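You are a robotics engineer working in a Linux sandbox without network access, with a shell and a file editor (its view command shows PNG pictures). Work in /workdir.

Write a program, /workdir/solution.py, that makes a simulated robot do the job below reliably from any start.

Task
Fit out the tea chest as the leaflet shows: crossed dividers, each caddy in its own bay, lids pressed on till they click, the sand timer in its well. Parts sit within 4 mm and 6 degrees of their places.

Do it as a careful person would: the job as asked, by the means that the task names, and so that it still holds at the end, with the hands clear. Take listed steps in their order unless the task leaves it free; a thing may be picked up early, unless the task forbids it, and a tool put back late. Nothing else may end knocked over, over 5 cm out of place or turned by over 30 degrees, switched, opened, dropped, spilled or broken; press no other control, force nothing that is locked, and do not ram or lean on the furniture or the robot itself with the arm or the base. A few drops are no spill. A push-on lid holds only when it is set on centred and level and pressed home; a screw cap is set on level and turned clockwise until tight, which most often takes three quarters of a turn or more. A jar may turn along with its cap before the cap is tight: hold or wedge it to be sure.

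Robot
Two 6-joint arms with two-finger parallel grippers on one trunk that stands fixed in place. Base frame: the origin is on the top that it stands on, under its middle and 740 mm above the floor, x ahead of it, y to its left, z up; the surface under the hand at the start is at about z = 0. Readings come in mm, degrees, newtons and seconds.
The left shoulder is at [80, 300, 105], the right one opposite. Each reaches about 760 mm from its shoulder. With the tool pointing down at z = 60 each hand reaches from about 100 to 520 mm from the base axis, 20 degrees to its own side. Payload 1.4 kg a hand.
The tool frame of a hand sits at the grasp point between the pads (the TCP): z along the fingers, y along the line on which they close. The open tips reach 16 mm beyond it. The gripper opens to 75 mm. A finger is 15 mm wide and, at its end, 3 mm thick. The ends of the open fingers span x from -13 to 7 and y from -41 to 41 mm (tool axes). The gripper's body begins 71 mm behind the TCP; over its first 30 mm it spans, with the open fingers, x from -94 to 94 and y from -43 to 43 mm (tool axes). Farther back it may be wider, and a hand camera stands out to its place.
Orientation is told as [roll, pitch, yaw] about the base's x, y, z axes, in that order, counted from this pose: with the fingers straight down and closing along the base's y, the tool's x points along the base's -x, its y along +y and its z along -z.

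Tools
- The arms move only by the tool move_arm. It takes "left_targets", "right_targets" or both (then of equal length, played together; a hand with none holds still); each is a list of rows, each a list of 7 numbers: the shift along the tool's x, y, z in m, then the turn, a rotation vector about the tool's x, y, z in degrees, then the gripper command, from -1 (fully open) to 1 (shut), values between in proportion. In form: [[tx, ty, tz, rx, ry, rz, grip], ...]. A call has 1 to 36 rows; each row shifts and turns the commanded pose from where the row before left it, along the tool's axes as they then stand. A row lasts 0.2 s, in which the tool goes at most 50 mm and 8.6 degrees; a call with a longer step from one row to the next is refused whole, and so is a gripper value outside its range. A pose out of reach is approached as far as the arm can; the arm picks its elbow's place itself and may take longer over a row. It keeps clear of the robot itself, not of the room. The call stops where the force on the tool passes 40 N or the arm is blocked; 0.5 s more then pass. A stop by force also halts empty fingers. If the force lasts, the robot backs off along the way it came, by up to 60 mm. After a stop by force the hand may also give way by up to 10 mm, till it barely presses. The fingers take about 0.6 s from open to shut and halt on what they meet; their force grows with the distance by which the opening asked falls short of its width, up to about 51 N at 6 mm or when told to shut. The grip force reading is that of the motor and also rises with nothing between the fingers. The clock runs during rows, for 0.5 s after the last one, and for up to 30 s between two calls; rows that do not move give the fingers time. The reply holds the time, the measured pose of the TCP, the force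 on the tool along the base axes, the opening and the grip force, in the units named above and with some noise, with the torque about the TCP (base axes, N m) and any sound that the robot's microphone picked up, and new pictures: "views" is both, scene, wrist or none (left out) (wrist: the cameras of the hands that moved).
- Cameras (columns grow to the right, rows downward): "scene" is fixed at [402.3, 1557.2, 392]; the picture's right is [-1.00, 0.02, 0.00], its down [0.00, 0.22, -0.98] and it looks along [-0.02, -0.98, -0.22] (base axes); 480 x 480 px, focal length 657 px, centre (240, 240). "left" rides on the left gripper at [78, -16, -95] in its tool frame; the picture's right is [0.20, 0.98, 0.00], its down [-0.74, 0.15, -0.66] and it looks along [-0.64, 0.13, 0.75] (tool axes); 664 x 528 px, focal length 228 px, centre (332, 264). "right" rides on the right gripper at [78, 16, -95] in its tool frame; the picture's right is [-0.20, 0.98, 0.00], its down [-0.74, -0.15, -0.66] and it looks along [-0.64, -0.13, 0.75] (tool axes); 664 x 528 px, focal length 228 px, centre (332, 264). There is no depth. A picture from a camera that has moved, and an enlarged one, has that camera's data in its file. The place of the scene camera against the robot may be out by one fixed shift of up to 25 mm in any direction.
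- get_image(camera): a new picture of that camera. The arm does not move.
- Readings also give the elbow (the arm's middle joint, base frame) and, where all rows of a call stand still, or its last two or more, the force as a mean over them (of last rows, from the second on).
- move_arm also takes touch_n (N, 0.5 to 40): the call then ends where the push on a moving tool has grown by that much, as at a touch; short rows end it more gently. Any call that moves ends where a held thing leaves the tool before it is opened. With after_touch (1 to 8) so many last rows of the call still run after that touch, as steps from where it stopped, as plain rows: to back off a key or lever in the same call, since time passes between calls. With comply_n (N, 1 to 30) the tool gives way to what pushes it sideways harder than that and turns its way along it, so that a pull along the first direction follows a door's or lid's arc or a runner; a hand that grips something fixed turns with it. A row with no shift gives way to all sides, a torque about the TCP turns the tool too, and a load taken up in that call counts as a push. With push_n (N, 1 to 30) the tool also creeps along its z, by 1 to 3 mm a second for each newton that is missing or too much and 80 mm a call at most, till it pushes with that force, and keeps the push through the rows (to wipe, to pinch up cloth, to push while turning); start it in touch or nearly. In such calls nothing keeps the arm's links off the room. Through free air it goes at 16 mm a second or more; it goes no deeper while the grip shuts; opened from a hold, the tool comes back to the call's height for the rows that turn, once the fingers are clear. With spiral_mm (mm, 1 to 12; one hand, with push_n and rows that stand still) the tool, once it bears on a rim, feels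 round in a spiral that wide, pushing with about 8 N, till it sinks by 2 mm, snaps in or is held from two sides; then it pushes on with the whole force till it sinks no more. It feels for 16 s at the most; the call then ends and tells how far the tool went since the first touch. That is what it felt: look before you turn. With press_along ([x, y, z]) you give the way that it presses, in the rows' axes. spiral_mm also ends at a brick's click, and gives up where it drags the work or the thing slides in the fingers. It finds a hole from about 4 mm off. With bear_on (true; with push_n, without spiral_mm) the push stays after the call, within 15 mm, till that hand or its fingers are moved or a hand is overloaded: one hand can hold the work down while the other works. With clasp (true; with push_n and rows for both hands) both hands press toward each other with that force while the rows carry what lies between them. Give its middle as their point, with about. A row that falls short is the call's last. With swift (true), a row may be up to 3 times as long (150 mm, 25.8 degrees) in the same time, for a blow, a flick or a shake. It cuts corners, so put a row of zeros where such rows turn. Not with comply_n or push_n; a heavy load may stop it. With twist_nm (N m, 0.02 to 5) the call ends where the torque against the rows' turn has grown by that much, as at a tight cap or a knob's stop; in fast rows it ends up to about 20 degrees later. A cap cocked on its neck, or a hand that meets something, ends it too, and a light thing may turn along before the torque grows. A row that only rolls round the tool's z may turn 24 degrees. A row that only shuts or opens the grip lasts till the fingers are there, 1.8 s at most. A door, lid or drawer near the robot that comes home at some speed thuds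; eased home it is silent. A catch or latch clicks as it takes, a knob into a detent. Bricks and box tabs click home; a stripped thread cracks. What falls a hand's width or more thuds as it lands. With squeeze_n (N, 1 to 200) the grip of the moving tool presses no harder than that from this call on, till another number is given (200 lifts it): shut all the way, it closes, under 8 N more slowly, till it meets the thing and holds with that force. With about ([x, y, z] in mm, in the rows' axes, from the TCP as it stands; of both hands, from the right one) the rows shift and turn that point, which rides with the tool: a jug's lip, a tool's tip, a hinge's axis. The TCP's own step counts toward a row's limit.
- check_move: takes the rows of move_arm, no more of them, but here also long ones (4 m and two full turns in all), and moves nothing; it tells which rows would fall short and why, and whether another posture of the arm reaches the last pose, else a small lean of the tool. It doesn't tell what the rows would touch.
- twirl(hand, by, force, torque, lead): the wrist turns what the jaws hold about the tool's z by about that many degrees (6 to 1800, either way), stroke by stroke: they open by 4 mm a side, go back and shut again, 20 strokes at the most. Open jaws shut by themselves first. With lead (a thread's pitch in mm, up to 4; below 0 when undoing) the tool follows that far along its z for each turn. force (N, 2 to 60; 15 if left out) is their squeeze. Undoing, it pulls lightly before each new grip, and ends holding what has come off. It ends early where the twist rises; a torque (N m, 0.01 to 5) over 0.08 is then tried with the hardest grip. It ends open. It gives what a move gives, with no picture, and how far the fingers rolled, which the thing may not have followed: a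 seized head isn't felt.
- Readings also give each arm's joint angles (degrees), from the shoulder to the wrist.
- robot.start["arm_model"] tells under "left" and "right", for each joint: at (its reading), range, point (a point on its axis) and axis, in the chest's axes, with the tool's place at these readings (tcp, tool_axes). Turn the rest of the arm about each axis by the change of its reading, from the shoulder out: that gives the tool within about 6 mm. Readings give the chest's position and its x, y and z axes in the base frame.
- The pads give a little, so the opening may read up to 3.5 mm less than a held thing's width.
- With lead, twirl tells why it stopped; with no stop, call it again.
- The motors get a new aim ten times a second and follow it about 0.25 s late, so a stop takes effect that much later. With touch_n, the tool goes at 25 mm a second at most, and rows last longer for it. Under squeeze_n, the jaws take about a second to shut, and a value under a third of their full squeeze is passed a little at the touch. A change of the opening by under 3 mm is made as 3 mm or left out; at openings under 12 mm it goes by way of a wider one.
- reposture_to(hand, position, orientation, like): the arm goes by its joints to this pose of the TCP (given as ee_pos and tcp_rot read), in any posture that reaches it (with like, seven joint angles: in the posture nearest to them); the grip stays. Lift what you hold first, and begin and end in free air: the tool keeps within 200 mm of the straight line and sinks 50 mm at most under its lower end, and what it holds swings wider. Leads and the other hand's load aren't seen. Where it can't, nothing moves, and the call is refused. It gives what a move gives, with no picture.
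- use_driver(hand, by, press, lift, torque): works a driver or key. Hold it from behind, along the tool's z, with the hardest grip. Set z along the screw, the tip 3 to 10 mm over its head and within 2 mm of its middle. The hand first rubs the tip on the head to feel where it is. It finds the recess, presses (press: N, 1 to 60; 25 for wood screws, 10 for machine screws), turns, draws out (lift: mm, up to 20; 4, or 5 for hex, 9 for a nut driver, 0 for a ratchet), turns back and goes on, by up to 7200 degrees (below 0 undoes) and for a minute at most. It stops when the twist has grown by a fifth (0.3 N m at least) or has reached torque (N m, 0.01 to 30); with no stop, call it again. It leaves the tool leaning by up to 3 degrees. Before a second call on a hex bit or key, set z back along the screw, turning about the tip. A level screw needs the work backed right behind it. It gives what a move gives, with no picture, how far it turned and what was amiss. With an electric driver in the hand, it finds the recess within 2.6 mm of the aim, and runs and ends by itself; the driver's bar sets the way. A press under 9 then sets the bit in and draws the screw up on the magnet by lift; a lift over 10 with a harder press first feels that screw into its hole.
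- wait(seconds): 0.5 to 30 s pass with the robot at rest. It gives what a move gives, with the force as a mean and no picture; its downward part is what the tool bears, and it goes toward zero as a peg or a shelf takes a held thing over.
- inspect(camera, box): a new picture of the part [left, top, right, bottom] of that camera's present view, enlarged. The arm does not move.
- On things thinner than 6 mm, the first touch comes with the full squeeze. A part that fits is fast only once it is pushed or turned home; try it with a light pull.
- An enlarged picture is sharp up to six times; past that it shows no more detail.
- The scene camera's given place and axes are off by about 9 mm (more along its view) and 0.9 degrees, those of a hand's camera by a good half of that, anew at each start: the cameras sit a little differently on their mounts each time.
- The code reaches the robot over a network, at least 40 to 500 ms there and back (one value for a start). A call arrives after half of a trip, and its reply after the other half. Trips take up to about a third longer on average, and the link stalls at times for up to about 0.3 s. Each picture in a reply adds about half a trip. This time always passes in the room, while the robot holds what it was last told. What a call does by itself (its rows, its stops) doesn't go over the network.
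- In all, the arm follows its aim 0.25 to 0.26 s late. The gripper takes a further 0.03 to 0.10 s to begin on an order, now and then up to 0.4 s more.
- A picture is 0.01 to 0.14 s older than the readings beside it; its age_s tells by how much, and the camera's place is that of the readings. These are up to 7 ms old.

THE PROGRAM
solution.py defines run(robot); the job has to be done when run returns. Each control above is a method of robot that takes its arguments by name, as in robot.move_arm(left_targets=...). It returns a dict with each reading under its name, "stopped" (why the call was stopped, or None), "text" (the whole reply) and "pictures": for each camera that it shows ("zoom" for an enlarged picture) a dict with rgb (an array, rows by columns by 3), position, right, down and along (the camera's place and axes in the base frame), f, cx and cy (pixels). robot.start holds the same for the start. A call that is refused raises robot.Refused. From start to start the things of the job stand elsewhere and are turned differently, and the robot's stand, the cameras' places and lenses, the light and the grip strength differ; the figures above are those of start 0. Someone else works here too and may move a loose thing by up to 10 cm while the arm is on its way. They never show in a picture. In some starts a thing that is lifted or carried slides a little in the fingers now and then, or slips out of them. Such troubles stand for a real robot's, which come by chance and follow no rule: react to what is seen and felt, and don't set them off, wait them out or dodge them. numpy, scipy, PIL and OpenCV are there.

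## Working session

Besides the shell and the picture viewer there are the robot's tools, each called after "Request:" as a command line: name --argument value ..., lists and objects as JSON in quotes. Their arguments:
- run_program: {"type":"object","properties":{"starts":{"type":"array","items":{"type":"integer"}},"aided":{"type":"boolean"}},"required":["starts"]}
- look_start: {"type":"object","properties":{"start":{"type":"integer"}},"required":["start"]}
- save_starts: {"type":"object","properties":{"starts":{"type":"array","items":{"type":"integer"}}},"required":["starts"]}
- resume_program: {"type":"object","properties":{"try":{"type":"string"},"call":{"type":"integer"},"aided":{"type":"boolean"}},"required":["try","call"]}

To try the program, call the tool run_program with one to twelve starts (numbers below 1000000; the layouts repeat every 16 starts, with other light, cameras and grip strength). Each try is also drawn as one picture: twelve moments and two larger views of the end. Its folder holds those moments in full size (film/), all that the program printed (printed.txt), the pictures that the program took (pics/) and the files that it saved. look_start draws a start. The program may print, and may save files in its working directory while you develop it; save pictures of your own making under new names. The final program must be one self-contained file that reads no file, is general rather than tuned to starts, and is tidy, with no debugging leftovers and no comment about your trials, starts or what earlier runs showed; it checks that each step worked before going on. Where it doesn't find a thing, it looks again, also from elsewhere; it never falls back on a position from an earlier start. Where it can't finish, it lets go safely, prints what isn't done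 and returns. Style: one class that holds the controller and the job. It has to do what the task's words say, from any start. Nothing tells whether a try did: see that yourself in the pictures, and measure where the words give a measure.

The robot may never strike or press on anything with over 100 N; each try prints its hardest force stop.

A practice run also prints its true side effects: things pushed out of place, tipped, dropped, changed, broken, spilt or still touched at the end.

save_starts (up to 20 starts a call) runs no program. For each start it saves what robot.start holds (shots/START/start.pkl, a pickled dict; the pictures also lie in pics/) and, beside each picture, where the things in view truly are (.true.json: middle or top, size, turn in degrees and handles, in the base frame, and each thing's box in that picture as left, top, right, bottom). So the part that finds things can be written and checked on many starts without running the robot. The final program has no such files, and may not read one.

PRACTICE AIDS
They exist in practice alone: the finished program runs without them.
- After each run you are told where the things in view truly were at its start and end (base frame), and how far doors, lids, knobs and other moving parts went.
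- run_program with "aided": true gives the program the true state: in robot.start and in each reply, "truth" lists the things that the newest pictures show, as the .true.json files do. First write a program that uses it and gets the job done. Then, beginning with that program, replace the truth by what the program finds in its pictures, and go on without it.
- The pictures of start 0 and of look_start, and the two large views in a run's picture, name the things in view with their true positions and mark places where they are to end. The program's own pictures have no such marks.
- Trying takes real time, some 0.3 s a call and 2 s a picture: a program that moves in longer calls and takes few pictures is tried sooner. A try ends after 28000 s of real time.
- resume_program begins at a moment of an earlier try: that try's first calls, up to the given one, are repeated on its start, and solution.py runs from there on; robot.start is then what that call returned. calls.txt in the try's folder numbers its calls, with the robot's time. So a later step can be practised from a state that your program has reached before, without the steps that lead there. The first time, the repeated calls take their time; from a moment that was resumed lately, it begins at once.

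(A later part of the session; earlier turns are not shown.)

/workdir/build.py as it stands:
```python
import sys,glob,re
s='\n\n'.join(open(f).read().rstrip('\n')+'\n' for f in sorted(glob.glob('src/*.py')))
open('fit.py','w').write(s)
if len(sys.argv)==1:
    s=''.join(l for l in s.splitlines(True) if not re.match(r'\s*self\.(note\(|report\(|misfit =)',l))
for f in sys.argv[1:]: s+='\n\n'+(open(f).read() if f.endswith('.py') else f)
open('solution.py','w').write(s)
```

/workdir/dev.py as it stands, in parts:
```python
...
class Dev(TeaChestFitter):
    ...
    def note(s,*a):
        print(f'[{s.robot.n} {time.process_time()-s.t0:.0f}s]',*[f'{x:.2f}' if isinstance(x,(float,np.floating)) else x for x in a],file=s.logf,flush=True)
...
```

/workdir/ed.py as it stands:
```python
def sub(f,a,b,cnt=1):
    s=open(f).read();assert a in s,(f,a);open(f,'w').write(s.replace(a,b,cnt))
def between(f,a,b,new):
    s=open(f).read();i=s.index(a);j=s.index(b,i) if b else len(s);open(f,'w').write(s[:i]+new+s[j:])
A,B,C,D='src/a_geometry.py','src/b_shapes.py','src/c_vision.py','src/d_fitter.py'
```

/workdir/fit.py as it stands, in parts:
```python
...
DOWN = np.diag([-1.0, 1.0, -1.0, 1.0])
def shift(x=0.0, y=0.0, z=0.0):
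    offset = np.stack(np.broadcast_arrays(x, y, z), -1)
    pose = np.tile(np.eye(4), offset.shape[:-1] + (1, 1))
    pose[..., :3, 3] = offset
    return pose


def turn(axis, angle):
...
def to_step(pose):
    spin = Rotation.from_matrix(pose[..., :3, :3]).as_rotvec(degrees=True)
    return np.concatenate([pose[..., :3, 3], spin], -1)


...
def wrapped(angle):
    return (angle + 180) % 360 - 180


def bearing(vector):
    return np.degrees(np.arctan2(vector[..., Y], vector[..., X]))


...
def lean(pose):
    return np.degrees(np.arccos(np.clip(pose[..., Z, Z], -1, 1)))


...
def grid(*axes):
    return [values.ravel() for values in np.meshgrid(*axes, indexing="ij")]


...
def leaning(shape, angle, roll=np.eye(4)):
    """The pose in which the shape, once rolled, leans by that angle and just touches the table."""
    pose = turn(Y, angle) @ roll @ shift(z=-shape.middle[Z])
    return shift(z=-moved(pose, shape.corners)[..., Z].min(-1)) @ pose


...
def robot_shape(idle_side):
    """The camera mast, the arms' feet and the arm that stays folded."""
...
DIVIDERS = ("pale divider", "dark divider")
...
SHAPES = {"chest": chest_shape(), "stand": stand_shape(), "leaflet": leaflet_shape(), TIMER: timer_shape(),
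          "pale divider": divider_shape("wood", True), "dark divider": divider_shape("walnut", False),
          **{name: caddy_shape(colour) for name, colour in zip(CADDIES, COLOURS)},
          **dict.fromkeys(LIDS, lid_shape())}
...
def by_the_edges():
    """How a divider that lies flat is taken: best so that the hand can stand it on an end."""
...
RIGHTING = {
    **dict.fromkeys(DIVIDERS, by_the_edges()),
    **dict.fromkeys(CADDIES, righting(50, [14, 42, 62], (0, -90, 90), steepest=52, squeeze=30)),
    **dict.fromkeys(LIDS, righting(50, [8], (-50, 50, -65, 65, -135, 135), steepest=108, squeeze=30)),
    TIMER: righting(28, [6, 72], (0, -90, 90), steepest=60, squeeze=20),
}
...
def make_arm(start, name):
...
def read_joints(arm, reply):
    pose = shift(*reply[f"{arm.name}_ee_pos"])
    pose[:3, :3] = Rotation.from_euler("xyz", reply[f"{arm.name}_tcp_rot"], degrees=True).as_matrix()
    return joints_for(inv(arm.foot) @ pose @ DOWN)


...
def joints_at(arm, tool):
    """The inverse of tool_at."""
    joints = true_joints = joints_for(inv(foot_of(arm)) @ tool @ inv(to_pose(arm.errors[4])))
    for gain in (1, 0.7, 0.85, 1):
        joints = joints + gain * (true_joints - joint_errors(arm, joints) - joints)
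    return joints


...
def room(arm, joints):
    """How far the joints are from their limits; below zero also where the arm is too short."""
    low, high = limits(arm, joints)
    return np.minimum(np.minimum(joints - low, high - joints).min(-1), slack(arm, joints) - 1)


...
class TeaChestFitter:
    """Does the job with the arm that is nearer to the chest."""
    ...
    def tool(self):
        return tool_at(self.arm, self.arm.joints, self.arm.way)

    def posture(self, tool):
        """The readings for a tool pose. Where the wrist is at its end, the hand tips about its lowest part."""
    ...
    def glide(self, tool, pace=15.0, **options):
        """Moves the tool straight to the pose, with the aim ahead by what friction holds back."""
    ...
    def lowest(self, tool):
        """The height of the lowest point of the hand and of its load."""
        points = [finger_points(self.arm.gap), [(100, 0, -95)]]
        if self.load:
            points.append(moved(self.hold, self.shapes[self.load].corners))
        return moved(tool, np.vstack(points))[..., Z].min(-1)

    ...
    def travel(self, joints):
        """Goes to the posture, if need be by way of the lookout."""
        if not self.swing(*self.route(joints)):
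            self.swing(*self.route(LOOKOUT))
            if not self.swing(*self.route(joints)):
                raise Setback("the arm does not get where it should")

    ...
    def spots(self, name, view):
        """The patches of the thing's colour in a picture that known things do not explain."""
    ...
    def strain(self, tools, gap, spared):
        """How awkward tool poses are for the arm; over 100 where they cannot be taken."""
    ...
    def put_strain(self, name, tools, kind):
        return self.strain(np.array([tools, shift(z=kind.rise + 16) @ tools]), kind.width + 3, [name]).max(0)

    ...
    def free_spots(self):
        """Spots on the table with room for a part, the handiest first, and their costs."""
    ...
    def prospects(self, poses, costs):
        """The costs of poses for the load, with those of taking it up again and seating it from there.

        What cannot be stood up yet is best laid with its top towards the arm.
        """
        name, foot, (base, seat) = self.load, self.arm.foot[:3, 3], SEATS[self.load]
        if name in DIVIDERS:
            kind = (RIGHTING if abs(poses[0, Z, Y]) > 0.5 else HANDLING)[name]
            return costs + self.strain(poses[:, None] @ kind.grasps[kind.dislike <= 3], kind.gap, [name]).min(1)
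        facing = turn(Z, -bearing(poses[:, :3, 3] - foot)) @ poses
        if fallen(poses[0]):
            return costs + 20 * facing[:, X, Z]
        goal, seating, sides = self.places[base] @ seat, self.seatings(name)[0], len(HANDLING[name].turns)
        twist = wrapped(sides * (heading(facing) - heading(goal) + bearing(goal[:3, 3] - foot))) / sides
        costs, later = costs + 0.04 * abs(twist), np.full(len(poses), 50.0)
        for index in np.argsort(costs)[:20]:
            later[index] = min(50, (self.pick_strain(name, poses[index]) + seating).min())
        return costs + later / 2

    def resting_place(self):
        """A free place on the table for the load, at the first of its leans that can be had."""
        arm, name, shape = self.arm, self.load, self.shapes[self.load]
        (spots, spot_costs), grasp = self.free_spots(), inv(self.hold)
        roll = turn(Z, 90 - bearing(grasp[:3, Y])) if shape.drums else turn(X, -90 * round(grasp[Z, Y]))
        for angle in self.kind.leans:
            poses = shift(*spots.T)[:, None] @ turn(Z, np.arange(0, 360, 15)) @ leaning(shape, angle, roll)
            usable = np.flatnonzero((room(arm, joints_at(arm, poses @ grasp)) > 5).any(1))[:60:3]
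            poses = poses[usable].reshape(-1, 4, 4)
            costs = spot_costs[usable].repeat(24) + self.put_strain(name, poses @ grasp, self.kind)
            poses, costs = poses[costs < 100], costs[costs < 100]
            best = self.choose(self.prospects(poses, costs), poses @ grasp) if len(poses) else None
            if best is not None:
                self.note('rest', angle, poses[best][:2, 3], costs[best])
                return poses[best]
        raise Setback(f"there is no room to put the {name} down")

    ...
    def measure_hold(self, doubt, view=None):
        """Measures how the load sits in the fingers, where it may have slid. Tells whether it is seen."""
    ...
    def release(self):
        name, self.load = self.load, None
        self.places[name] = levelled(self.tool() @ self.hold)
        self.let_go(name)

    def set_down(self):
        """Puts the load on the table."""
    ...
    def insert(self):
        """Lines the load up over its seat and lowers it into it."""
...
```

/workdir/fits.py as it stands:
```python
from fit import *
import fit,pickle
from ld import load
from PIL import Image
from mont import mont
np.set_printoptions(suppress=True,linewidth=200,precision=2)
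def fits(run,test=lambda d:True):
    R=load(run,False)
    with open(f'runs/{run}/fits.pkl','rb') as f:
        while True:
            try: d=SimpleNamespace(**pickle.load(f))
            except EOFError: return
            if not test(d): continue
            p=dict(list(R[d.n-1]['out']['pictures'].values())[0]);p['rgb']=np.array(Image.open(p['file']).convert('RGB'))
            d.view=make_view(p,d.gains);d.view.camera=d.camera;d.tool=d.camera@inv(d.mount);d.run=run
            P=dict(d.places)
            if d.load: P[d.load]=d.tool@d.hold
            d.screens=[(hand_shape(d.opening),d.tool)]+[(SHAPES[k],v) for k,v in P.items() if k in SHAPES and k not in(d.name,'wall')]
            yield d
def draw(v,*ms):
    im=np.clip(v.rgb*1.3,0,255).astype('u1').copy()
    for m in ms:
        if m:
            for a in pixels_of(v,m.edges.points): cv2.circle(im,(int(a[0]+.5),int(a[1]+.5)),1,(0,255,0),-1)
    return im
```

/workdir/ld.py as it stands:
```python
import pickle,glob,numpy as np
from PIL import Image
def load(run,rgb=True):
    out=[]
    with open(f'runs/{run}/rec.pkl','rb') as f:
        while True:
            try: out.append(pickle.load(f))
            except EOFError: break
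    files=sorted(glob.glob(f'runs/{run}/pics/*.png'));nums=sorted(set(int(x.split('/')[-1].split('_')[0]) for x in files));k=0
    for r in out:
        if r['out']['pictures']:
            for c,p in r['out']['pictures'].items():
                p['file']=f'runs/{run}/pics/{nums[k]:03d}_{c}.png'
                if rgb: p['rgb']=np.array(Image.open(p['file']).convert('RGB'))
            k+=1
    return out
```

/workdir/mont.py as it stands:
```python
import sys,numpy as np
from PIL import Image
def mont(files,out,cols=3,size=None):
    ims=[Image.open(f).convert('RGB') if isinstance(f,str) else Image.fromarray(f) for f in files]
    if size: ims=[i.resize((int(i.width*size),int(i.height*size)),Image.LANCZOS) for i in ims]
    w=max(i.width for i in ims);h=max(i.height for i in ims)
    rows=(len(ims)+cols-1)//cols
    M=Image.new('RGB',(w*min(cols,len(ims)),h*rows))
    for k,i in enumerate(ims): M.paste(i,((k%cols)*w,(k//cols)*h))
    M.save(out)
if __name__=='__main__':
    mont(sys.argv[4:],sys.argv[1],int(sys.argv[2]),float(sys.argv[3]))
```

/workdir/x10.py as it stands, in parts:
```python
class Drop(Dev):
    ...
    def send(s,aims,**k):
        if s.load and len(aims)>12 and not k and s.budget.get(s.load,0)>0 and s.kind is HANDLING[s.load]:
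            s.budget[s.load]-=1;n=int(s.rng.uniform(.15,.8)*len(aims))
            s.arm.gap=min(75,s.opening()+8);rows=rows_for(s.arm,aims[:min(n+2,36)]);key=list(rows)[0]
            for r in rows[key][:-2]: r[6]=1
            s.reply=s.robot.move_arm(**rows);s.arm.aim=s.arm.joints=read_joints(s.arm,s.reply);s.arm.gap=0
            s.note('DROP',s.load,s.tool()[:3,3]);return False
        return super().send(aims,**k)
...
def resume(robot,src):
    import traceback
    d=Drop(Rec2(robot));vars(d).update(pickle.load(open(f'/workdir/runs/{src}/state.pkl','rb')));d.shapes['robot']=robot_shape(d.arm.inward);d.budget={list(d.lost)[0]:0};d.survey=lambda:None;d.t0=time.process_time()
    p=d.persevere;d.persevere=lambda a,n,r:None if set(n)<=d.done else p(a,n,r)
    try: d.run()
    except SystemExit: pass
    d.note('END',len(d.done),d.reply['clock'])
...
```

Request:
resume_program --try "044_start12" --call 137 --aided true

```text
start 12: the program ran to its end; ended at 850 s after 350 calls; force stops 0; side effects: none; picture: runs/048_start12/film.png
truly, at the start (base frame, mm): tea chest middle [365.0, -134.0, 26.0], turned 87.0 degrees; pale divider middle [236.0, 44.0, 30.0], turned 41.0 degrees; dark divider middle [270.0, 6.0, 30.0], turned 41.0 degrees; tea caddy middle [514.0, -248.0, 37.0], turned -13.0 degrees; tea caddy middle [586.0, -436.0, 37.0], turned -115.0 degrees; tea caddy middle [342.0, -433.0, 37.0], turned 99.0 degrees; tea caddy middle [629.0, -267.0, 37.0], turned 57.0 degrees; sand timer middle [468.0, -360.0, 39.0], turned -147.0 degrees; caddy lid middle [285.0, 145.0, 14.0], turned 140.0 degrees; caddy lid middle [86.0, 102.0, 14.0], turned -69.0 degrees; caddy lid middle [-14.0, 141.0, 14.0], turned -2.0 degrees; caddy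 lid middle [32.0, -149.0, 14.0], turned 36.0 degrees; divider stand middle [253.0, 25.0, 10.0], turned -49.0 degrees; leaflet middle [638.0, -36.0, 133.0], turned -47.0 degrees
truly, at the end (base frame, mm): tea chest middle [365.0, -134.0, 26.0], turned 87.0 degrees; pale divider middle [364.0, -156.0, 31.0], turned 87.0 degrees; dark divider middle [229.0, -106.0, 3.0], turned -166.0 degrees; tea caddy middle [514.0, -248.0, 37.0], turned -13.0 degrees; tea caddy middle [586.0, -436.0, 37.0], turned -115.0 degrees; tea caddy middle [342.0, -433.0, 37.0], turned 99.0 degrees; tea caddy middle [629.0, -267.0, 37.0], turned 57.0 degrees; sand timer middle [468.0, -360.0, 39.0], turned -147.0 degrees; caddy lid middle [285.0, 145.0, 14.0], turned 140.0 degrees; caddy lid middle [86.0, 102.0, 14.0], turned -69.0 degrees; caddy lid middle [-14.0, 141.0, 14.0], turned -2.0 degrees; caddy lid middle [32.0, -149.0, 14.0], turned 36.0 degrees; divider stand middle [247.0, 35.0, 10.0], turned -44.0 degrees
Stopped: the dark divider is out of reach.
Not done: the dark divider is not fitted.
Not done: the red caddy is not fitted.
Not done: the green caddy is not fitted.
Not done: the blue caddy is not fitted.
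Not done: the yellow caddy is not fitted.
Not done: the lid 1 is not fitted.
Not done: the lid 2 is not fitted.
Not done: the lid 3 is not fitted.
Not done: the lid 4 is not fitted.
Not done: the sand timer is not fitted.
```

Request:
resume_program --try "044_start4" --call 123 --aided true

```text
start 4: the program ran to its end; ended at 911 s after 380 calls; force stops 0; side effects: none; picture: runs/049_start4/film.png
truly, at the start (base frame, mm): tea chest middle [343.0, 177.0, 26.0], turned -111.0 degrees; pale divider middle [513.0, 361.0, 30.0], turned -77.0 degrees; dark divider middle [462.0, 350.0, 30.0], turned -77.0 degrees; tea caddy middle [22.0, 153.0, 37.0], turned -99.0 degrees; tea caddy middle [110.0, 129.0, 37.0], turned -145.0 degrees; tea caddy middle [189.0, 254.0, 37.0], turned 154.0 degrees; tea caddy middle [122.0, 26.0, 37.0], turned -38.0 degrees; sand timer middle [208.0, 6.0, 39.0], turned -143.0 degrees; caddy lid middle [523.0, 608.0, 14.0], turned -165.0 degrees; caddy lid middle [258.0, 354.0, 14.0], turned -111.0 degrees; caddy lid middle [663.0, 383.0, 14.0], turned -153.0 degrees; caddy lid middle [265.0, 480.0, 14.0], turned -146.0 degrees; divider stand middle [488.0, 356.0, 10.0], turned -167.0 degrees; leaflet middle [531.0, 18.0, 133.0], turned -141.0 degrees
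truly, at the end (base frame, mm): tea chest middle [343.0, 178.0, 26.0], turned -111.0 degrees; pale divider middle [351.0, 199.0, 31.0], turned -111.0 degrees; dark divider middle [351.0, 198.0, 31.0], turned 158.0 degrees; tea caddy middle [22.0, 153.0, 37.0], turned -99.0 degrees; tea caddy middle [189.0, 254.0, 37.0], turned 154.0 degrees; tea caddy middle [122.0, 26.0, 37.0], turned -38.0 degrees; sand timer middle [208.0, 6.0, 39.0], turned -143.0 degrees; caddy lid middle [523.0, 608.0, 14.0], turned -165.0 degrees; caddy lid middle [258.0, 351.0, 14.0], turned -111.0 degrees; caddy lid middle [663.0, 383.0, 14.0], turned -153.0 degrees; caddy lid middle [265.0, 480.0, 14.0], turned -146.0 degrees; divider stand middle [489.0, 356.0, 10.0], turned -167.0 degrees; leaflet middle [531.0, 18.0, 133.0], turned -141.0 degrees
```

Request:
resume_program --try "044_start6" --call 158 --aided true

```text
start 6: the program ran to its end; ended at 321 s after 50 calls; force stops 0; side effects: none; picture: runs/050_start6/film.png
truly, at the start (base frame, mm): tea chest middle [384.0, 168.0, 26.0], turned -42.0 degrees; pale divider middle [494.0, 353.0, 30.0], turned -29.0 degrees; dark divider middle [469.0, 308.0, 30.0], turned -29.0 degrees; tea caddy middle [182.0, 40.0, 37.0], turned 45.0 degrees; tea caddy middle [244.0, -39.0, 37.0], turned 124.0 degrees; tea caddy middle [271.0, 58.0, 37.0], turned -29.0 degrees; tea caddy middle [109.0, -46.0, 37.0], turned -35.0 degrees; sand timer middle [241.0, 225.0, 39.0], turned -172.0 degrees; caddy lid middle [188.0, 274.0, 14.0], turned -113.0 degrees; caddy lid middle [582.0, 403.0, 14.0], turned 175.0 degrees; caddy lid middle [311.0, 427.0, 14.0], turned 10.0 degrees; caddy lid middle [529.0, 536.0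, 14.0], turned -176.0 degrees; divider stand middle [482.0, 331.0, 10.0], turned -119.0 degrees; leaflet middle [590.0, 68.0, 133.0], turned -136.0 degrees
truly, at the end (base frame, mm): tea chest middle [384.0, 168.0, 26.0], turned -42.0 degrees; pale divider middle [368.0, 183.0, 31.0], turned -42.0 degrees; dark divider middle [368.0, 183.0, 31.0], turned -132.0 degrees; tea caddy middle [182.0, 40.0, 37.0], turned 45.0 degrees; tea caddy middle [244.0, -39.0, 37.0], turned 124.0 degrees; tea caddy middle [271.0, 58.0, 37.0], turned -29.0 degrees; tea caddy middle [109.0, -46.0, 37.0], turned -35.0 degrees; sand timer middle [241.0, 225.0, 39.0], turned -172.0 degrees; caddy lid middle [188.0, 274.0, 14.0], turned -113.0 degrees; caddy lid middle [582.0, 403.0, 14.0], turned 175.0 degrees; caddy lid middle [311.0, 427.0, 14.0], turned 10.0 degrees; caddy lid middle [529.0, 536.0, 14.0], turned -176.0 degrees; divider stand middle [482.0, 332.0, 10.0], turned -118.0 degrees; leaflet middle [590.0, 68.0, 133.0], turned -136.0 degrees
```

```bash
cd /workdir && cat > dl <<'E'
#!/bin/bash
for p in "$@"; do for d in runs/$p*; do echo "== $d"; grep -v " fit \|board\|verdict\|wiggle\|find\|misfit\|errors\|leaflet\|hover\|examine [^pd]\|thud" $d/log.txt | sed "s/ [0-9]*s\]/]/; s/  */ /g; s/\.0*\([], ]\)/\1/g; s/'//g; s/ divider//" | uniq -f1 | cut -c1-130 | head -${N:-32}; done; done
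E
chmod +x dl; ./dl 047 048 049 050
```

```text
== runs/047_start13
[19] examine pale 0.91 0.58 0.92 89.95 [298 -25 23] 0.77
[19] TRUTH [{centre: [299, -24, 23], tilt: 90, yaw: 1.0}]
[20] stand up pale -140.21 89.95 [-60 14 21 87 28 28] 35.88 3.96
[31] closed 42.40 [ 0.58 -0.41 0.43 -0.11 0.36 0.01]
[34] rest 90 [160.97 74.54] 2.68
[39] lowered [ -1.58 -12.34 0.26 0.07 -0.24 -3.37] [ 78.47 -11.55 132.16 2.18 -2.71 -3.61]
[42] TRUTH [{centre: [159, 147, 3], tilt: 90, yaw: -105.0}]
[44] plan pale 12 12.22 4.28 44
[52] TROUBLE Missing(the pale is not where it was)
[71] examine pale 0.88 0.96 1 89.48 [156 146 4] 1.71
[71] TRUTH [{centre: [159, 147, 3], tilt: 90, yaw: -105.0}]
[72] stand up pale 89.59 89.48 [ 49 15 22 89 -14 -14] 17.87 33.31
[83] closed 42 [-0.59 1.16 0.11 -0.01 -0.13 0.02]
[84] REPLY stopped in row 4 (right hand): the held thing left the tool; the commanded pose is now the measured one {}
[84] TROUBLE Missing(the pale is not where it was)
[104] examine pale 0.94 0.99 1 91.26 [156 146 4] 1.33
[104] TRUTH [{centre: [158, 147, 3], tilt: 90, yaw: -106.0}]
[105] stand up pale 89.14 91.26 [-23 -14 22 35 107 107] 35.99 34.07
[116] closed 42 [-0.34 -1.45 -0.56 -0.06 0.34 -0.19]
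[119] rest 90 [ 85 -155.1] 14.39
[124] lowered [-1.88 4.93 0.71 0.78 0.05 1.91] [ 13.1 2.16 144.61 72.67 45.36 -42.54]
[127] TRUTH [{centre: [58, -123, 3], tilt: 90, yaw: 122.0}]
[128] plan pale None 12.96 106.80 50
[132] TROUBLE Missing(the pale is not where it was)
[150] examine pale 0.93 0.97 1 88.70 [ 57 -124 6] 1.81
[150] TRUTH [{centre: [58, -123, 3], tilt: 90, yaw: 122.0}]
[151] unreachable [ 87 -31 155 24 19 29]
[152] stand up pale -65.23 88.70 [-46 -15 22 -88 -21 21] 27.54 36.64
[163] closed 42 [-0.2 0.51 -0.78 -0.29 0.22 -0.25]
[166] rest 180 [120.2 101.6] 8.61
[170] lowered [ 0.27 -1.8 0.06 -0.04 -0.01 -0.2 ] [ 79.12 26.87 94.32 53.35 -25.57 -78.74]
[173] TRUTH [{centre: [121, 80, 3], tilt: 90, yaw: 0.0}]
== runs/048_start12
[19] examine dark 0.88 0.86 0.88 121.54 [308 -3 14] 3.12
[19] TRUTH [{centre: [307, -6, 14], tilt: 121, yaw: 36.0}]
[20] roll dark [-17.31 -12.76 0 ] 0.14 180.00
[30] touched [-0.05 -1.01 0.44 0.4 0.02 -0.07]
[34] TROUBLE Missing(the dark is not where it was)
[53] examine dark 0.86 0.88 0.98 119.90 [291 -10 13] 2.04
[53] TRUTH [{centre: [291, -11, 13], tilt: 120, yaw: 41.0}]
[54] roll dark [ 13.88 -16.42 0 ] 5.38 180.00
[64] touched [ 1.73 -6.42 -1.48 0.14 -0.16 -0.21]
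[68] TROUBLE Missing(the dark is not where it was)
[87] examine dark 0.90 0.80 0.91 119.02 [293 -11 13] 1.42
[87] TRUTH [{centre: [291, -12, 13], tilt: 119, yaw: 41.0}]
[88] roll dark [ 13.9 -16.4 0 ] 3.14 180.00
[98] touched [-3.26 -5.57 -1.57 0.56 0.08 0.27]
[102] TROUBLE Missing(the dark is not where it was)
[121] examine dark 0.74 0.81 0.99 118.24 [293 -11 14] 1.74
[121] TRUTH [{centre: [292, -12, 13], tilt: 118, yaw: 41.0}]
[122] roll dark [16.43 13.87 0 ] 0.13 180.00
[134] touched [-1.22 -3.52 -1.56 0.27 0.18 0.3 ]
[138] TROUBLE Missing(the dark is not where it was)
[174] examine dark 0.86 0.73 0.96 121.09 [305 5 13] 2.78
[174] TRUTH [{centre: [303, 5, 14], tilt: 121, yaw: 45.0}]
[175] roll dark [15.44 14.96 0 ] 0.13 180.00
[185] touched [ 0.12 3.19 -1.16 -0.22 0.12 -0.09]
[189] TROUBLE Missing(the dark is not where it was)
[208] examine dark 0.88 0.95 0.94 119.19 [322 32 11] 2.98
[208] TRUTH [{centre: [322, 32, 13], tilt: 119, yaw: 50.0}]
[209] roll dark [ 16.21 -14.13 0 ] 0.15 180.00
[219] touched [ 1.93 5.56 -2.97 -0.12 0.43 0.31]
[223] TROUBLE Missing(the dark is not where it was)
[259] examine dark 0.87 0.89 0.98 118.84 [323 32 12] 1.05
[259] TRUTH [{centre: [322, 32, 13], tilt: 119, yaw: 50.0}]
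== runs/049_start4
[36] examine dark 0.84 0.56 0.95 90.08 [330 191 56] 2.34
[36] TRUTH [{centre: [333, 190, 55], tilt: 90, yaw: -38.0}]
[37] stand up dark -110.81 90.08 [ 21 -15 22 -88 -21 21] 26.99 30.35
[48] closed 42.10 [ 1.23 -0.02 0.64 -0.05 0.03 -0.34]
[51] rest -90 [349.05 341.48] 14.35
[56] lowered [-1.8 2.44 -2.17 -1.4 1.11 -2.22] [ 46.93 -5.34 156.62 1.68 -59.71 114.66]
[59] TRUTH [{centre: [361, 355, 61], tilt: 90, yaw: 149.0}]
[60] stand up dark 51.10 88.86 [ 60 -14 22 35 -107 -107] 56.22 2.04
[72] closed 42.10 [-1.19 -0.48 -1.14 -0.34 -0.01 0.14]
[75] rest -90 [410.55 461.48] 3.18
[79] lowered [ 0.44 13.61 -0.4 0.2 -0.31 -3.18] [ 25.87 -16.36 135.7 0.03 7.12 1.59]
[82] TRUTH [{centre: [456, 516, 3], tilt: 90, yaw: -148.0}]
[83] plan dark None 5.75 112.51 50
[87] TROUBLE Missing(the dark is not where it was)
[105] examine dark 0.41 0.42 1 90.91 [458 518 3] 7.95
[105] TRUTH [{centre: [456, 516, 3], tilt: 90, yaw: -148.0}]
[125] examine dark 0.94 0.99 1 89.54 [460 513 4] 1.07
[125] TRUTH [{centre: [456, 516, 3], tilt: 90, yaw: -148.0}]
[126] stand up dark 95.32 89.54 [17 15 22 90 -7 -7] 8.91 34.03
[137] closed 42 [ 0.42 0.07 -0.4 0.11 -0.26 -0.02]
[140] rest 180 [420.57 485.66] 6.26
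[144] lowered [-0.82 -0.33 0.38 -0.12 0.39 0.01] [27.36 24.46 98.08 52.44 12.61 76.84]
[147] TRUTH [{centre: [397, 480, 3], tilt: 90, yaw: -74.0}]
[148] stand up dark 168.05 89.88 [-58 15 21 88 21 21] 27.01 8.36
[160] closed 42.10 [-0.18 -1.01 0.02 -0.06 0.06 0.09]
[163] rest 90 [390.55 501.48] 0.94
[167] lowered [-0.88 -6.95 2.12 -0.15 -0.07 -1.86] [ 37.08 -18.95 141.58 -8.18 -3.02 -4.43]
[170] TRUTH [{centre: [434, 555, 3], tilt: 90, yaw: -150.0}]
[171] plan dark None 8.48 112.51 50
[175] TROUBLE Missing(the dark is not where it was)
[193] examine dark 0.64 0.55 1 23.64 [427 561 18] 6.95
[193] TRUTH [{centre: [434, 555, 3], tilt: 90, yaw: -150.0}]
== runs/050_start6
[19] examine dark 0.92 0.51 0.85 19.89 [372 187 57] 2.07
[19] TRUTH [{centre: [372, 188, 57], tilt: 20, yaw: 46.0}]
[21] plan dark 4 2.45 1 15
[32] closed 5.10 [ 1.37 -0.44 0.03 -0.01 0.09 0.16]
[47] down [-0.89 -0.28 0.47 -0.02 -0.04 0.04]
[50] TRUTH [{centre: [368, 183, 31], tilt: 0, yaw: -132.0}]
[51] sits dark [0.05 0.04 0.16 0 0 0.37]
[51] END 2 321.00
```

```bash
cd /workdir && cat > t20.py <<'E'
from fits import *
import sys
R=load(sys.argv[1],False)
for r in R[int(sys.argv[2]):int(sys.argv[3])]:
    if r['name']!='move_arm': print(r['n'],r['name']);continue
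    h='left' if 'left_targets' in r['args'] else 'right';o=r['out'];T=np.array(r['args'][h+'_targets'])
    print(r['n'],len(T),(T[:,:6].sum(0)*[1e3,1e3,1e3,1,1,1]).round(1),o[h+'_ee_pos'],read_joints(make_arm(R[0]['out'],h),o).round(1),o[h+'_wrist_force'],str(o['stopped'])[:30])
E
python t20.py 049_start4 73 82; python t20.py 047_start13 33 42; grep -A1 "^\[7[5-9] " runs/049*/log.txt | grep fit;  grep "^\[3[4-9] " runs/047*/log.txt | grep fit; N=200 ./dl 047 048 049 | grep -A1 "lowered" | grep -v "^--" | tail -22
```

```text
73 inspect
74 check_move
75 32 [-40.1  -9.5  16.9 -30.7   3.1 -51.2] [378.7, 475.5, 148.3] [ 25.9 -18.  130.9  10.3   6.7   1.1] [0.4, -0.6, 1.1] None
76 inspect
77 2 [ 4.   1.5  5.2 -0.6 -0.5 -0.6] [380.1, 477.9, 142.1] [ 26.2 -17.4 132.2   8.    6.5   1.2] [0.2, -0.2, -0.1] None
78 9 [16.4 -1.7 10.1 -0.1 -0.2 -0. ] [389.2, 481.4, 135.1] [ 25.9 -16.4 135.7   0.    7.1   1.6] [-0.6, 0.5, 0.2] stopped in row 9 (left hand): 
79 3 [ 0.  0. -0. -0. -0. -0.] [389.0, 481.6, 135.3] [ 25.9 -16.4 135.7   0.1   7.1   1.6] [0.3, 1.0, -0.9] None
80 6 [-14.3   2.1 -29.7   0.    0.2   0. ] [373.2, 472.6, 161.0] [ 25.7 -22.1 133.2   8.4   7.2   1.6] [0.0, 1.4, -1.7] None
81 get_image
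33 check_move
34 36 [-80.5 106.2 -69.7  21.3 -55.4 114.7] [138.4, 65.2, 179.1] [ 78.5 -13.4 117.2  24.2  -2.2  -3.7] [-0.1, 1.3, 0.4] None
35 4 [33.8 -1.3 28.1 -0.  -0.8 -0.3] [141.9, 70.2, 139.0] [ 78.1 -12.6 127.2  11.3  -2.2  -3.5] [-0.4, 0.0, 0.9] None
36 inspect
37 2 [7.  0.6 4.3 0.3 0.1 0. ] [139.7, 69.8, 131.2] [ 78.5 -12.4 128.7   9.6  -2.3  -3.5] [1.2, 0.3, 0.6] None
38 10 [16.6 -0.5 11.8  0.2  0.1  0.1] [142.5, 78.0, 123.6] [ 78.5 -11.5 132.2   2.2  -2.7  -3.6] [-0.1, -0.9, -0.9] stopped in row 10 (right hand)
39 3 [-0.  0.  0.  0. -0.  0.] [142.3, 77.7, 123.7] [ 78.4 -11.5 132.    2.5  -2.6  -3.6] [0.1, -0.2, -1.3] None
40 6 [-13.   -0.3 -31.4  -0.    0.2  -0. ] [137.1, 59.2, 150.4] [ 78.6 -17.3 129.7  11.   -2.5  -3.5] [0.1, 0.0, -0.8] None
41 get_image
[77 25s]  fit dark divider q0.99 c0.70 sh0.90 [ 0.  0. -0. -0. -0.  0.]
[37 15s]  fit pale divider q0.99 c0.70 sh0.89 [-0.1 -0.1  0.2 -0.1  0.  -0. ]
[170] lowered [ 0.27 -1.8 0.06 -0.04 -0.01 -0.2 ] [ 79.12 26.87 94.32 53.35 -25.57 -78.74]
[173] TRUTH [{centre: [121, 80, 3], tilt: 90, yaw: 0.0}]
[194] lowered [-2.41 7.53 0.22 0.04 0.12 2.04] [ 78.64 -15.7 141.48 -10.67 -3.37 -3.03]
[197] TRUTH [{centre: [142, 79, 61], tilt: 90, yaw: -105.0}]
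[312] lowered [ 0.62 -0.09 -1.12 0.28 -0.46 -0.42] [ 82.63 4.53 125.69 49.15 -5.09 40.2 ]
[315] TRUTH [{centre: [138, -65, 3], tilt: 90, yaw: 121.0}]
[335] lowered [ 2.57 2.47 2.02 0.55 0.16 -1.25] [109.05 -24.49 138.8 65.32 -62.22 -96.23]
[338] TRUTH [{centre: [229, -106, 3], tilt: 90, yaw: -166.0}]
[56] lowered [-1.8 2.44 -2.17 -1.4 1.11 -2.22] [ 46.93 -5.34 156.62 1.68 -59.71 114.66]
[59] TRUTH [{centre: [361, 355, 61], tilt: 90, yaw: 149.0}]
[79] lowered [ 0.44 13.61 -0.4 0.2 -0.31 -3.18] [ 25.87 -16.36 135.7 0.03 7.12 1.59]
[82] TRUTH [{centre: [456, 516, 3], tilt: 90, yaw: -148.0}]
[144] lowered [-0.82 -0.33 0.38 -0.12 0.39 0.01] [27.36 24.46 98.08 52.44 12.61 76.84]
[147] TRUTH [{centre: [397, 480, 3], tilt: 90, yaw: -74.0}]
[167] lowered [-0.88 -6.95 2.12 -0.15 -0.07 -1.86] [ 37.08 -18.95 141.58 -8.18 -3.02 -4.43]
[170] TRUTH [{centre: [434, 555, 3], tilt: 90, yaw: -150.0}]
[283] lowered [-1.22 -0.06 0.07 0.13 -0.18 -0.02] [ 40.98 25.23 96.52 58.18 -14.06 -102.59]
[286] TRUTH [{centre: [378, 500, 3], tilt: 90, yaw: 121.0}]
[308] lowered [-0.67 10.45 -1.7 0.03 0.16 3.04] [ 36.98 -19.28 144.84 -14.4 -3.02 -4.64]
[311] TRUTH [{centre: [377, 520, 61], tilt: 90, yaw: 31.0}]
[331] lowered [ 1.95 -1.59 -0.09 -0.22 -0.51 -0.32] [ 32.34 -1.31 140.88 -13.62 1.31 -2.61]
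[334] TRUTH [{centre: [378, 499, 22], tilt: 0, yaw: -149.0}]
```

```bash
cd /workdir && python - <<'E'
from ed import *
between(D,'def by_the_edges','TILTS = ','''def by_the_edges():
    """How a divider that lies flat or aslant is taken: best so that the hand can stand it on an end."""
    aside, tilt, roll, end, face = grid((-52, -15, 15, 40, 52), (-36, -27, -18, 0, 15, 30), (-18, 0, 18),
                                        (0, 180), (-90, 90))
    grasps = (shift(z=21.5) @ turn(X, face) @ turn(Z, end) @ shift(aside, 0, 0.08 * abs(tilt) - abs(roll) / 3)
              @ turn(X, roll) @ turn(Y, -tilt) @ DOWN @ shift(z=-14))
    dislike = np.where(aside > 15, np.interp(tilt, (-36, -27, -9), (0, 3, 30)) + 0.3 * (52 - aside), 30)
    return SimpleNamespace(width=43, grasps=grasps, dislike=dislike + 0.3 * abs(roll), leans=(-90, 90, 0, 180),
                           gap=54, squeeze=25, rise=0)


''')
between(D,'    def set_down(self)','    def insert(self','''    def set_down(self):
        """Puts the load on the table. A divider is barely pressed down, or it would tip."""
        pose, beyond = self.resting_place(), 2 if self.load in DIVIDERS else 12
        self.travel(self.posture(shift(z=15) @ pose @ inv(self.hold)))
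        if self.measure_hold(1.5):
            self.glide(shift(z=8) @ pose @ inv(self.hold))
        self.glide(shift(z=-beyond) @ pose @ inv(self.hold), pace=2.5, touch_n=4)
        self.note('lowered', to_step(inv(pose) @ self.tool() @ self.hold), self.arm.joints)
        self.release()

''')
E
python build.py dev.py x10.py "COLLECT=False;run=lambda r:auto(r,'044')"
```

```text
(no output)
```

Request:
resume_program --try "044_start13" --call 90 --aided true

```text
start 13: the program ran to its end; ended at 311 s after 74 calls; force stops 0; side effects: none; picture: runs/051_start13/film.png
truly, at the start (base frame, mm): tea chest middle [350.0, -206.0, 26.0], turned 178.0 degrees; pale divider middle [315.0, -5.0, 30.0], turned 4.0 degrees; dark divider middle [318.0, -56.0, 30.0], turned 4.0 degrees; tea caddy middle [214.0, -494.0, 37.0], turned 49.0 degrees; tea caddy middle [339.0, -488.0, 37.0], turned 75.0 degrees; tea caddy middle [300.0, -344.0, 37.0], turned 172.0 degrees; tea caddy middle [545.0, -589.0, 37.0], turned 6.0 degrees; sand timer middle [428.0, -416.0, 39.0], turned -26.0 degrees; caddy lid middle [220.0, 159.0, 14.0], turned -90.0 degrees; caddy lid middle [327.0, 169.0, 14.0], turned 3.0 degrees; caddy lid middle [494.0, -68.0, 14.0], turned -147.0 degrees; caddy lid middle [170.0, -40.0, 14.0], turned -148.0 degrees; leaflet middle [660.0, -312.0, 133.0], turned -93.0 degrees; divider stand middle [316.0, -30.0, 10.0], turned -86.0 degrees
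truly, at the end (base frame, mm): tea chest middle [350.0, -206.0, 26.0], turned 178.0 degrees; pale divider middle [373.0, -206.0, 31.0], turned -2.0 degrees; dark divider middle [318.0, -56.0, 30.0], turned 4.0 degrees; tea caddy middle [214.0, -494.0, 37.0], turned 49.0 degrees; tea caddy middle [339.0, -488.0, 37.0], turned 75.0 degrees; tea caddy middle [300.0, -344.0, 37.0], turned 172.0 degrees; tea caddy middle [545.0, -589.0, 37.0], turned 6.0 degrees; sand timer middle [428.0, -416.0, 39.0], turned -26.0 degrees; caddy lid middle [220.0, 159.0, 14.0], turned -90.0 degrees; caddy lid middle [327.0, 169.0, 14.0], turned 3.0 degrees; caddy lid middle [494.0, -68.0, 14.0], turned -147.0 degrees; caddy lid middle [170.0, -40.0, 14.0], turned -148.0 degrees; divider stand middle [316.0, -31.0, 10.0], turned -86.0 degrees; leaflet middle [660.0, -312.0, 133.0], turned -93.0 degrees
```

Request:
resume_program --try "044_start12" --call 137 --aided true

```text
start 12: the program ran to its end; ended at 393 s after 83 calls; force stops 0; side effects: none; picture: runs/052_start12/film.png
truly, at the start (base frame, mm): tea chest middle [365.0, -134.0, 26.0], turned 87.0 degrees; pale divider middle [236.0, 44.0, 30.0], turned 41.0 degrees; dark divider middle [270.0, 6.0, 30.0], turned 41.0 degrees; tea caddy middle [514.0, -248.0, 37.0], turned -13.0 degrees; tea caddy middle [586.0, -436.0, 37.0], turned -115.0 degrees; tea caddy middle [342.0, -433.0, 37.0], turned 99.0 degrees; tea caddy middle [629.0, -267.0, 37.0], turned 57.0 degrees; sand timer middle [468.0, -360.0, 39.0], turned -147.0 degrees; caddy lid middle [285.0, 145.0, 14.0], turned 140.0 degrees; caddy lid middle [86.0, 102.0, 14.0], turned -69.0 degrees; caddy lid middle [-14.0, 141.0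, 14.0], turned -2.0 degrees; caddy lid middle [32.0, -149.0, 14.0], turned 36.0 degrees; divider stand middle [253.0, 25.0, 10.0], turned -49.0 degrees; leaflet middle [638.0, -36.0, 133.0], turned -47.0 degrees
truly, at the end (base frame, mm): tea chest middle [365.0, -134.0, 26.0], turned 87.0 degrees; pale divider middle [364.0, -156.0, 31.0], turned 87.0 degrees; dark divider middle [318.0, 12.0, 13.0], turned 45.0 degrees; tea caddy middle [514.0, -248.0, 37.0], turned -13.0 degrees; tea caddy middle [586.0, -436.0, 37.0], turned -115.0 degrees; tea caddy middle [342.0, -433.0, 37.0], turned 99.0 degrees; tea caddy middle [629.0, -267.0, 37.0], turned 57.0 degrees; sand timer middle [468.0, -360.0, 39.0], turned -147.0 degrees; caddy lid middle [285.0, 145.0, 14.0], turned 140.0 degrees; caddy lid middle [86.0, 102.0, 14.0], turned -69.0 degrees; caddy lid middle [-14.0, 141.0, 14.0], turned -2.0 degrees; caddy lid middle [32.0, -149.0, 14.0], turned 36.0 degrees; divider stand middle [252.0, 28.0, 10.0], turned -47.0 degrees
Stopped: there is no room to put the dark divider down.
Not done: the dark divider is not fitted.
Not done: the red caddy is not fitted.
Not done: the green caddy is not fitted.
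Not done: the blue caddy is not fitted.
Not done: the yellow caddy is not fitted.
Not done: the lid 1 is not fitted.
Not done: the lid 2 is not fitted.
Not done: the lid 3 is not fitted.
Not done: the lid 4 is not fitted.
Not done: the sand timer is not fitted.
```

Request:
resume_program --try "044_start4" --call 123 --aided true

```text
start 4: the program ran to its end; ended at 495 s after 153 calls; force stops 0; side effects: none; picture: runs/053_start4/film.png
truly, at the start (base frame, mm): tea chest middle [343.0, 177.0, 26.0], turned -111.0 degrees; pale divider middle [513.0, 361.0, 30.0], turned -77.0 degrees; dark divider middle [462.0, 350.0, 30.0], turned -77.0 degrees; tea caddy middle [22.0, 153.0, 37.0], turned -99.0 degrees; tea caddy middle [110.0, 129.0, 37.0], turned -145.0 degrees; tea caddy middle [189.0, 254.0, 37.0], turned 154.0 degrees; tea caddy middle [122.0, 26.0, 37.0], turned -38.0 degrees; sand timer middle [208.0, 6.0, 39.0], turned -143.0 degrees; caddy lid middle [523.0, 608.0, 14.0], turned -165.0 degrees; caddy lid middle [258.0, 354.0, 14.0], turned -111.0 degrees; caddy lid middle [663.0, 383.0, 14.0], turned -153.0 degrees; caddy lid middle [265.0, 480.0, 14.0], turned -146.0 degrees; divider stand middle [488.0, 356.0, 10.0], turned -167.0 degrees; leaflet middle [531.0, 18.0, 133.0], turned -141.0 degrees
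truly, at the end (base frame, mm): tea chest middle [343.0, 177.0, 26.0], turned -111.0 degrees; pale divider middle [352.0, 199.0, 31.0], turned -111.0 degrees; dark divider middle [351.0, 198.0, 31.0], turned 159.0 degrees; tea caddy middle [22.0, 153.0, 37.0], turned -99.0 degrees; tea caddy middle [110.0, 129.0, 37.0], turned -145.0 degrees; tea caddy middle [189.0, 254.0, 37.0], turned 154.0 degrees; tea caddy middle [122.0, 26.0, 37.0], turned -38.0 degrees; sand timer middle [208.0, 6.0, 39.0], turned -143.0 degrees; caddy lid middle [523.0, 608.0, 14.0], turned -165.0 degrees; caddy lid middle [258.0, 354.0, 14.0], turned -111.0 degrees; caddy lid middle [663.0, 383.0, 14.0], turned -153.0 degrees; caddy lid middle [265.0, 480.0, 14.0], turned -146.0 degrees; divider stand middle [489.0, 356.0, 10.0], turned -167.0 degrees; leaflet middle [531.0, 18.0, 133.0], turned -141.0 degrees
```

```bash
cd /workdir && N=100 ./dl 051 052 053 | grep -v "examine\|closed" | head -90
```

```text
== runs/051_start13
[19] TRUTH [{centre: [299, -24, 23], tilt: 90, yaw: 1.0}]
[20] stand up pale -140.19 89.94 [-60 14 21 87 28 28] 35.82 3.98
[34] rest 90 [160.97 74.54] 2.63
[39] lowered [-1.59 -5.2 -0.35 -0.1 0.16 -1.19] [ 78.09 -12.19 131.59 4.67 -1.7 -2.91]
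[42] TRUTH [{centre: [143, 82, 61], tilt: 90, yaw: -105.0}]
[44] plan pale 12 14.84 4.28 44
[71] down [ 1.72 0.58 0.48 -0.06 -0.7 0.16]
[74] TRUTH [{centre: [373, -206, 31], tilt: 0, yaw: -2.0}]
[75] sits pale [ 0.24 0.4 0.78 0 0 -0.03]
[75] END 1 309.60
== runs/052_start12
[19] TRUTH [{centre: [307, -6, 14], tilt: 121, yaw: 36.0}]
[20] stand up dark -106.18 121.44 [-15 -7 17 -72 0 0] 13.45 40.82
[30] TROUBLE Setback(the fingers do not get round the dark)
[31] roll dark [17.43 12.58 0 ] 0.12 180.00
[42] touched [-0.4 -2.46 -1.38 -0.02 -0.15 0.06]
[46] TROUBLE Missing(the dark is not where it was)
[65] TRUTH [{centre: [320, 13, 13], tilt: 118, yaw: 45.0}]
[66] stand up dark -98.30 117.66 [ 45 8 18 -34 93 -128] 31.39 39.74
[79] TROUBLE Setback(there is no room to put the dark down)
[79] STOP ~^^^^^^^
 File "solution.py", line 2103, in persevere
 super().persevere(attempt,names,rounds)
 File "solution.py", line 1966, in persevere
 raise trouble
 File "solution.py", line 1953, in persevere
 self.set_down()
 File "solution.py", line 1743, in set_down
 pose, beyond = self.resting_place(), 2 if self.load in DIVIDERS else 12
 ~~~~~~~~~~~~~~~~~~^^
 File "solution.py", line 1588, in resting_place
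 raise Setback(f"there is no room to put the {name} down")
<run_path>.Setback: there is no room to put the dark down

[83] TRUTH [{centre: [318, 12, 13], tilt: 118, yaw: 45.0}]
[84] END 1 392.90
== runs/053_start4
[53] TRUTH [{centre: [333, 190, 55], tilt: 90, yaw: -38.0}]
[54] stand up dark -110.87 89.81 [ -15 14 22 0 127 -127] 0.20 30.22
[68] rest 0 [379.03 474.54] 10.85
[72] lowered [-1.07 1.12 0.64 -0 0.11 0.03] [31.63 26.75 95.95 54.04 3.5 72.89]
[75] TRUTH [{centre: [397, 480, 3], tilt: 90, yaw: 106.0}]
[76] stand up dark -13.36 90 [ 58 15 22 -27 -112 112] 26.97 6.86
[91] rest -90 [369.05 538.72] 0.93
[95] lowered [ 0.21 -1.66 -0.08 0.08 -0.03 0.48] [ 36.91 -20.39 143.65 -10.08 -2.58 -4.51]
[98] TRUTH [{centre: [377, 520, 61], tilt: 90, yaw: 121.0}]
[99] plan dark None 8.07 112.51 50
[114] rest 0 [379.8 500.1] 2.72
[118] lowered [-1.19 0.06 0.04 0.08 0.56 0.07] [ 32.48 -1.76 141.18 -13.47 1.53 -2.52]
[121] TRUTH [{centre: [377, 499, 22], tilt: 0, yaw: -149.0}]
[123] plan dark 5 0.29 0.76 15
[150] down [-0.09 -0.15 0.98 -0.03 -0.07 0.16]
[153] TRUTH [{centre: [351, 198, 31], tilt: 0, yaw: 159.0}]
[154] sits dark [0.71 0.16 0.59 0 0 0.05]
[154] END 2 494.60
```

```bash
cd /workdir && python - <<'E'
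from ed import *
sub(D,'''        roll = turn(Z, 90 - bearing(grasp[:3, Y])) if shape.drums else turn(X, -90 * round(grasp[Z, Y]))
        for angle in self.kind.leans:
            poses = shift(*spots.T)[:, None] @ turn(Z, np.arange(0, 360, 15)) @ leaning(shape, angle, roll)
''','''        jaws = grasp[:3, Y]
        level_jaws = turn(Z, 90 - bearing(jaws)) if shape.drums else turn(X, -wrapped(2 * bearing(jaws[1:])) / 2)
        for angle in self.kind.leans:
            attitude = leaning(shape, angle, level_jaws)
            attitude[Z, 3] += np.clip(-self.lowest(attitude @ grasp), 0, 4)
            poses = shift(*spots.T)[:, None] @ turn(Z, np.arange(0, 360, 15)) @ attitude
''')
sub('x10.py',"s.rng.uniform(.15,.8)","s.rng.uniform(.03,.3)")
E
python build.py dev.py x10.py "COLLECT=False;run=lambda r:auto(r,'044')"
```

```text
(no output)
```

Request:
resume_program --try "044_start12" --call 137 --aided true

```text
start 12: the program ran to its end; ended at 315 s after 37 calls; force stops 0; side effects: none; picture: runs/054_start12/film.png
truly, at the start (base frame, mm): tea chest middle [365.0, -134.0, 26.0], turned 87.0 degrees; pale divider middle [236.0, 44.0, 30.0], turned 41.0 degrees; dark divider middle [270.0, 6.0, 30.0], turned 41.0 degrees; tea caddy middle [514.0, -248.0, 37.0], turned -13.0 degrees; tea caddy middle [586.0, -436.0, 37.0], turned -115.0 degrees; tea caddy middle [342.0, -433.0, 37.0], turned 99.0 degrees; tea caddy middle [629.0, -267.0, 37.0], turned 57.0 degrees; sand timer middle [468.0, -360.0, 39.0], turned -147.0 degrees; caddy lid middle [285.0, 145.0, 14.0], turned 140.0 degrees; caddy lid middle [86.0, 102.0, 14.0], turned -69.0 degrees; caddy lid middle [-14.0, 141.0, 14.0], turned -2.0 degrees; caddy lid middle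 [32.0, -149.0, 14.0], turned 36.0 degrees; divider stand middle [253.0, 25.0, 10.0], turned -49.0 degrees; leaflet middle [638.0, -36.0, 133.0], turned -47.0 degrees
truly, at the end (base frame, mm): tea chest middle [365.0, -134.0, 26.0], turned 87.0 degrees; pale divider middle [364.0, -156.0, 31.0], turned 87.0 degrees; dark divider middle [307.0, -6.0, 14.0], turned 37.0 degrees; tea caddy middle [514.0, -248.0, 37.0], turned -13.0 degrees; tea caddy middle [586.0, -436.0, 37.0], turned -115.0 degrees; tea caddy middle [342.0, -433.0, 37.0], turned 99.0 degrees; tea caddy middle [629.0, -267.0, 37.0], turned 57.0 degrees; sand timer middle [468.0, -360.0, 39.0], turned -147.0 degrees; caddy lid middle [285.0, 145.0, 14.0], turned 140.0 degrees; caddy lid middle [86.0, 102.0, 14.0], turned -69.0 degrees; caddy lid middle [-14.0, 141.0, 14.0], turned -2.0 degrees; caddy lid middle [32.0, -149.0, 14.0], turned 36.0 degrees; divider stand middle [253.0, 25.0, 10.0], turned -48.0 degrees
Stopped: there is no room to put the dark divider down.
Not done: the dark divider is not fitted.
Not done: the red caddy is not fitted.
Not done: the green caddy is not fitted.
Not done: the blue caddy is not fitted.
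Not done: the yellow caddy is not fitted.
Not done: the lid 1 is not fitted.
Not done: the lid 2 is not fitted.
Not done: the lid 3 is not fitted.
Not done: the lid 4 is not fitted.
Not done: the sand timer is not fitted.
```

```bash
cd /workdir && N=100 ./dl 054 | grep -v "examine\|closed" | head -50;  python build.py dev.py x10.py "COLLECT=False"
```

```text
== runs/054_start12
[19] TRUTH [{centre: [307, -6, 14], tilt: 121, yaw: 36.0}]
[20] stand up dark -106.12 121.80 [ 48 8 17 -18 100 -138] 20.59 41.19
[33] TROUBLE Setback(there is no room to put the dark down)
[33] STOP ~^^^^^^^
 File "solution.py", line 2106, in persevere
 super().persevere(attempt,names,rounds)
 File "solution.py", line 1969, in persevere
 raise trouble
 File "solution.py", line 1956, in persevere
 self.set_down()
 File "solution.py", line 1746, in set_down
 pose, beyond = self.resting_place(), 2 if self.load in DIVIDERS else 12
 ~~~~~~~~~~~~~~~~~~^^
 File "solution.py", line 1591, in resting_place
 raise Setback(f"there is no room to put the {name} down")
<run_path>.Setback: there is no room to put the dark down

[37] TRUTH [{centre: [307, -6, 14], tilt: 121, yaw: 37.0}]
[38] END 1 314.50
```

```bash
cd /workdir && grep "^\[3[0-3] " runs/054*/log.txt | uniq | head; cat > t21.py <<'E'
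from fits import *
d='runs/044_start12'
st=pickle.load(open(d+'/state.pkl','rb'))
s=TeaChestFitter(SimpleNamespace(start=load(d[5:],False)[0]['out']));vars(s).update(st);s.shapes['robot']=robot_shape(s.arm.inward)
f=open('runs/054_start12/fits.pkl','rb');L=[]
try:
    while 1: L.append(pickle.load(f))
except EOFError: pass
n=s.load=L[-1]['load'];s.hold=L[-1]['hold'];s.kind=RIGHTING[n];s.arm.gap=0;grasp=inv(s.hold);shape=SHAPES[n];arm=s.arm
spots,sc=s.free_spots();jaws=grasp[:3,Y];print(jaws,to_step(grasp))
for angle in s.kind.leans:
    A=leaning(shape,angle,turn(X,-wrapped(2*bearing(jaws[1:]))/2));print(angle,s.lowest(A@grasp),lean(A@grasp),(A@grasp)[2])
    A[2,3]+=np.clip(-s.lowest(A@grasp),0,4)
    poses = shift(*spots.T)[:, None] @ turn(Z, np.arange(0, 360, 15)) @ A
    usable = np.flatnonzero((room(arm, joints_at(arm, poses @ grasp)) > 5).any(1))[:60:3]
    if len(usable): print((sc[usable].repeat(24)+s.put_strain(n,poses[usable].reshape(-1,4,4)@grasp,s.kind)).min())
E
python t21.py
```

```text
[31 13s] closed 41.70 [-0.61 -0.05 -1.3   0.04 -0.15 -0.07]
[33 13s]  fit dark divider q0.95 c0.79 sh0.71 [-0.6  1.3  1.   0.3  0.1  0.1]
[33 15s] TROUBLE Setback('there is no room to put the dark divider down')
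[33 16s] TROUBLE Setback('there is no room to put the dark divider down')
[33 18s] TROUBLE Setback('there is no room to put the dark divider down')
[33 19s] TROUBLE Setback('there is no room to put the dark divider down')
[33 21s] TROUBLE Setback('there is no room to put the dark divider down')
[33 23s] TROUBLE Setback('there is no room to put the dark divider down')
[33 24s] TROUBLE Setback('there is no room to put the dark divider down')
[33 26s] TROUBLE Setback('there is no room to put the dark divider down')
[ 0.   -0.32 -0.95] [  49.48    8.56   17.16  -18.47   99.42 -138.  ]
-90 -11.493534096822913 74.74011218020142 [ -0.96   0.     0.26 109.98]
90 -64.67366547823383 105.25988781979858 [ 0.96 -0.   -0.26 11.02]
191.90555846944073
0 -90.97485387315237 15.259888485498948 [ 0.26 -0.    0.96  0.16]
180 -3.552713678800501e-15 164.74011151450108 [-0.26  0.   -0.96 19.15]
10.405639319706228
```

```bash
cd /workdir && python - <<'E'
from ed import *
sub(D,'''            return costs + self.strain(poses[:, None] @ kind.grasps[kind.dislike <= 3], kind.gap, [name]).min(1)
''','''            tools = shift(z=6) @ poses[:, None] @ kind.grasps[kind.dislike <= 3]
            return costs + np.minimum(self.strain(tools, kind.gap, [name]).min(1), 50)
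''')
E
python build.py dev.py x10.py "COLLECT=False"
```

```text
(no output)
```

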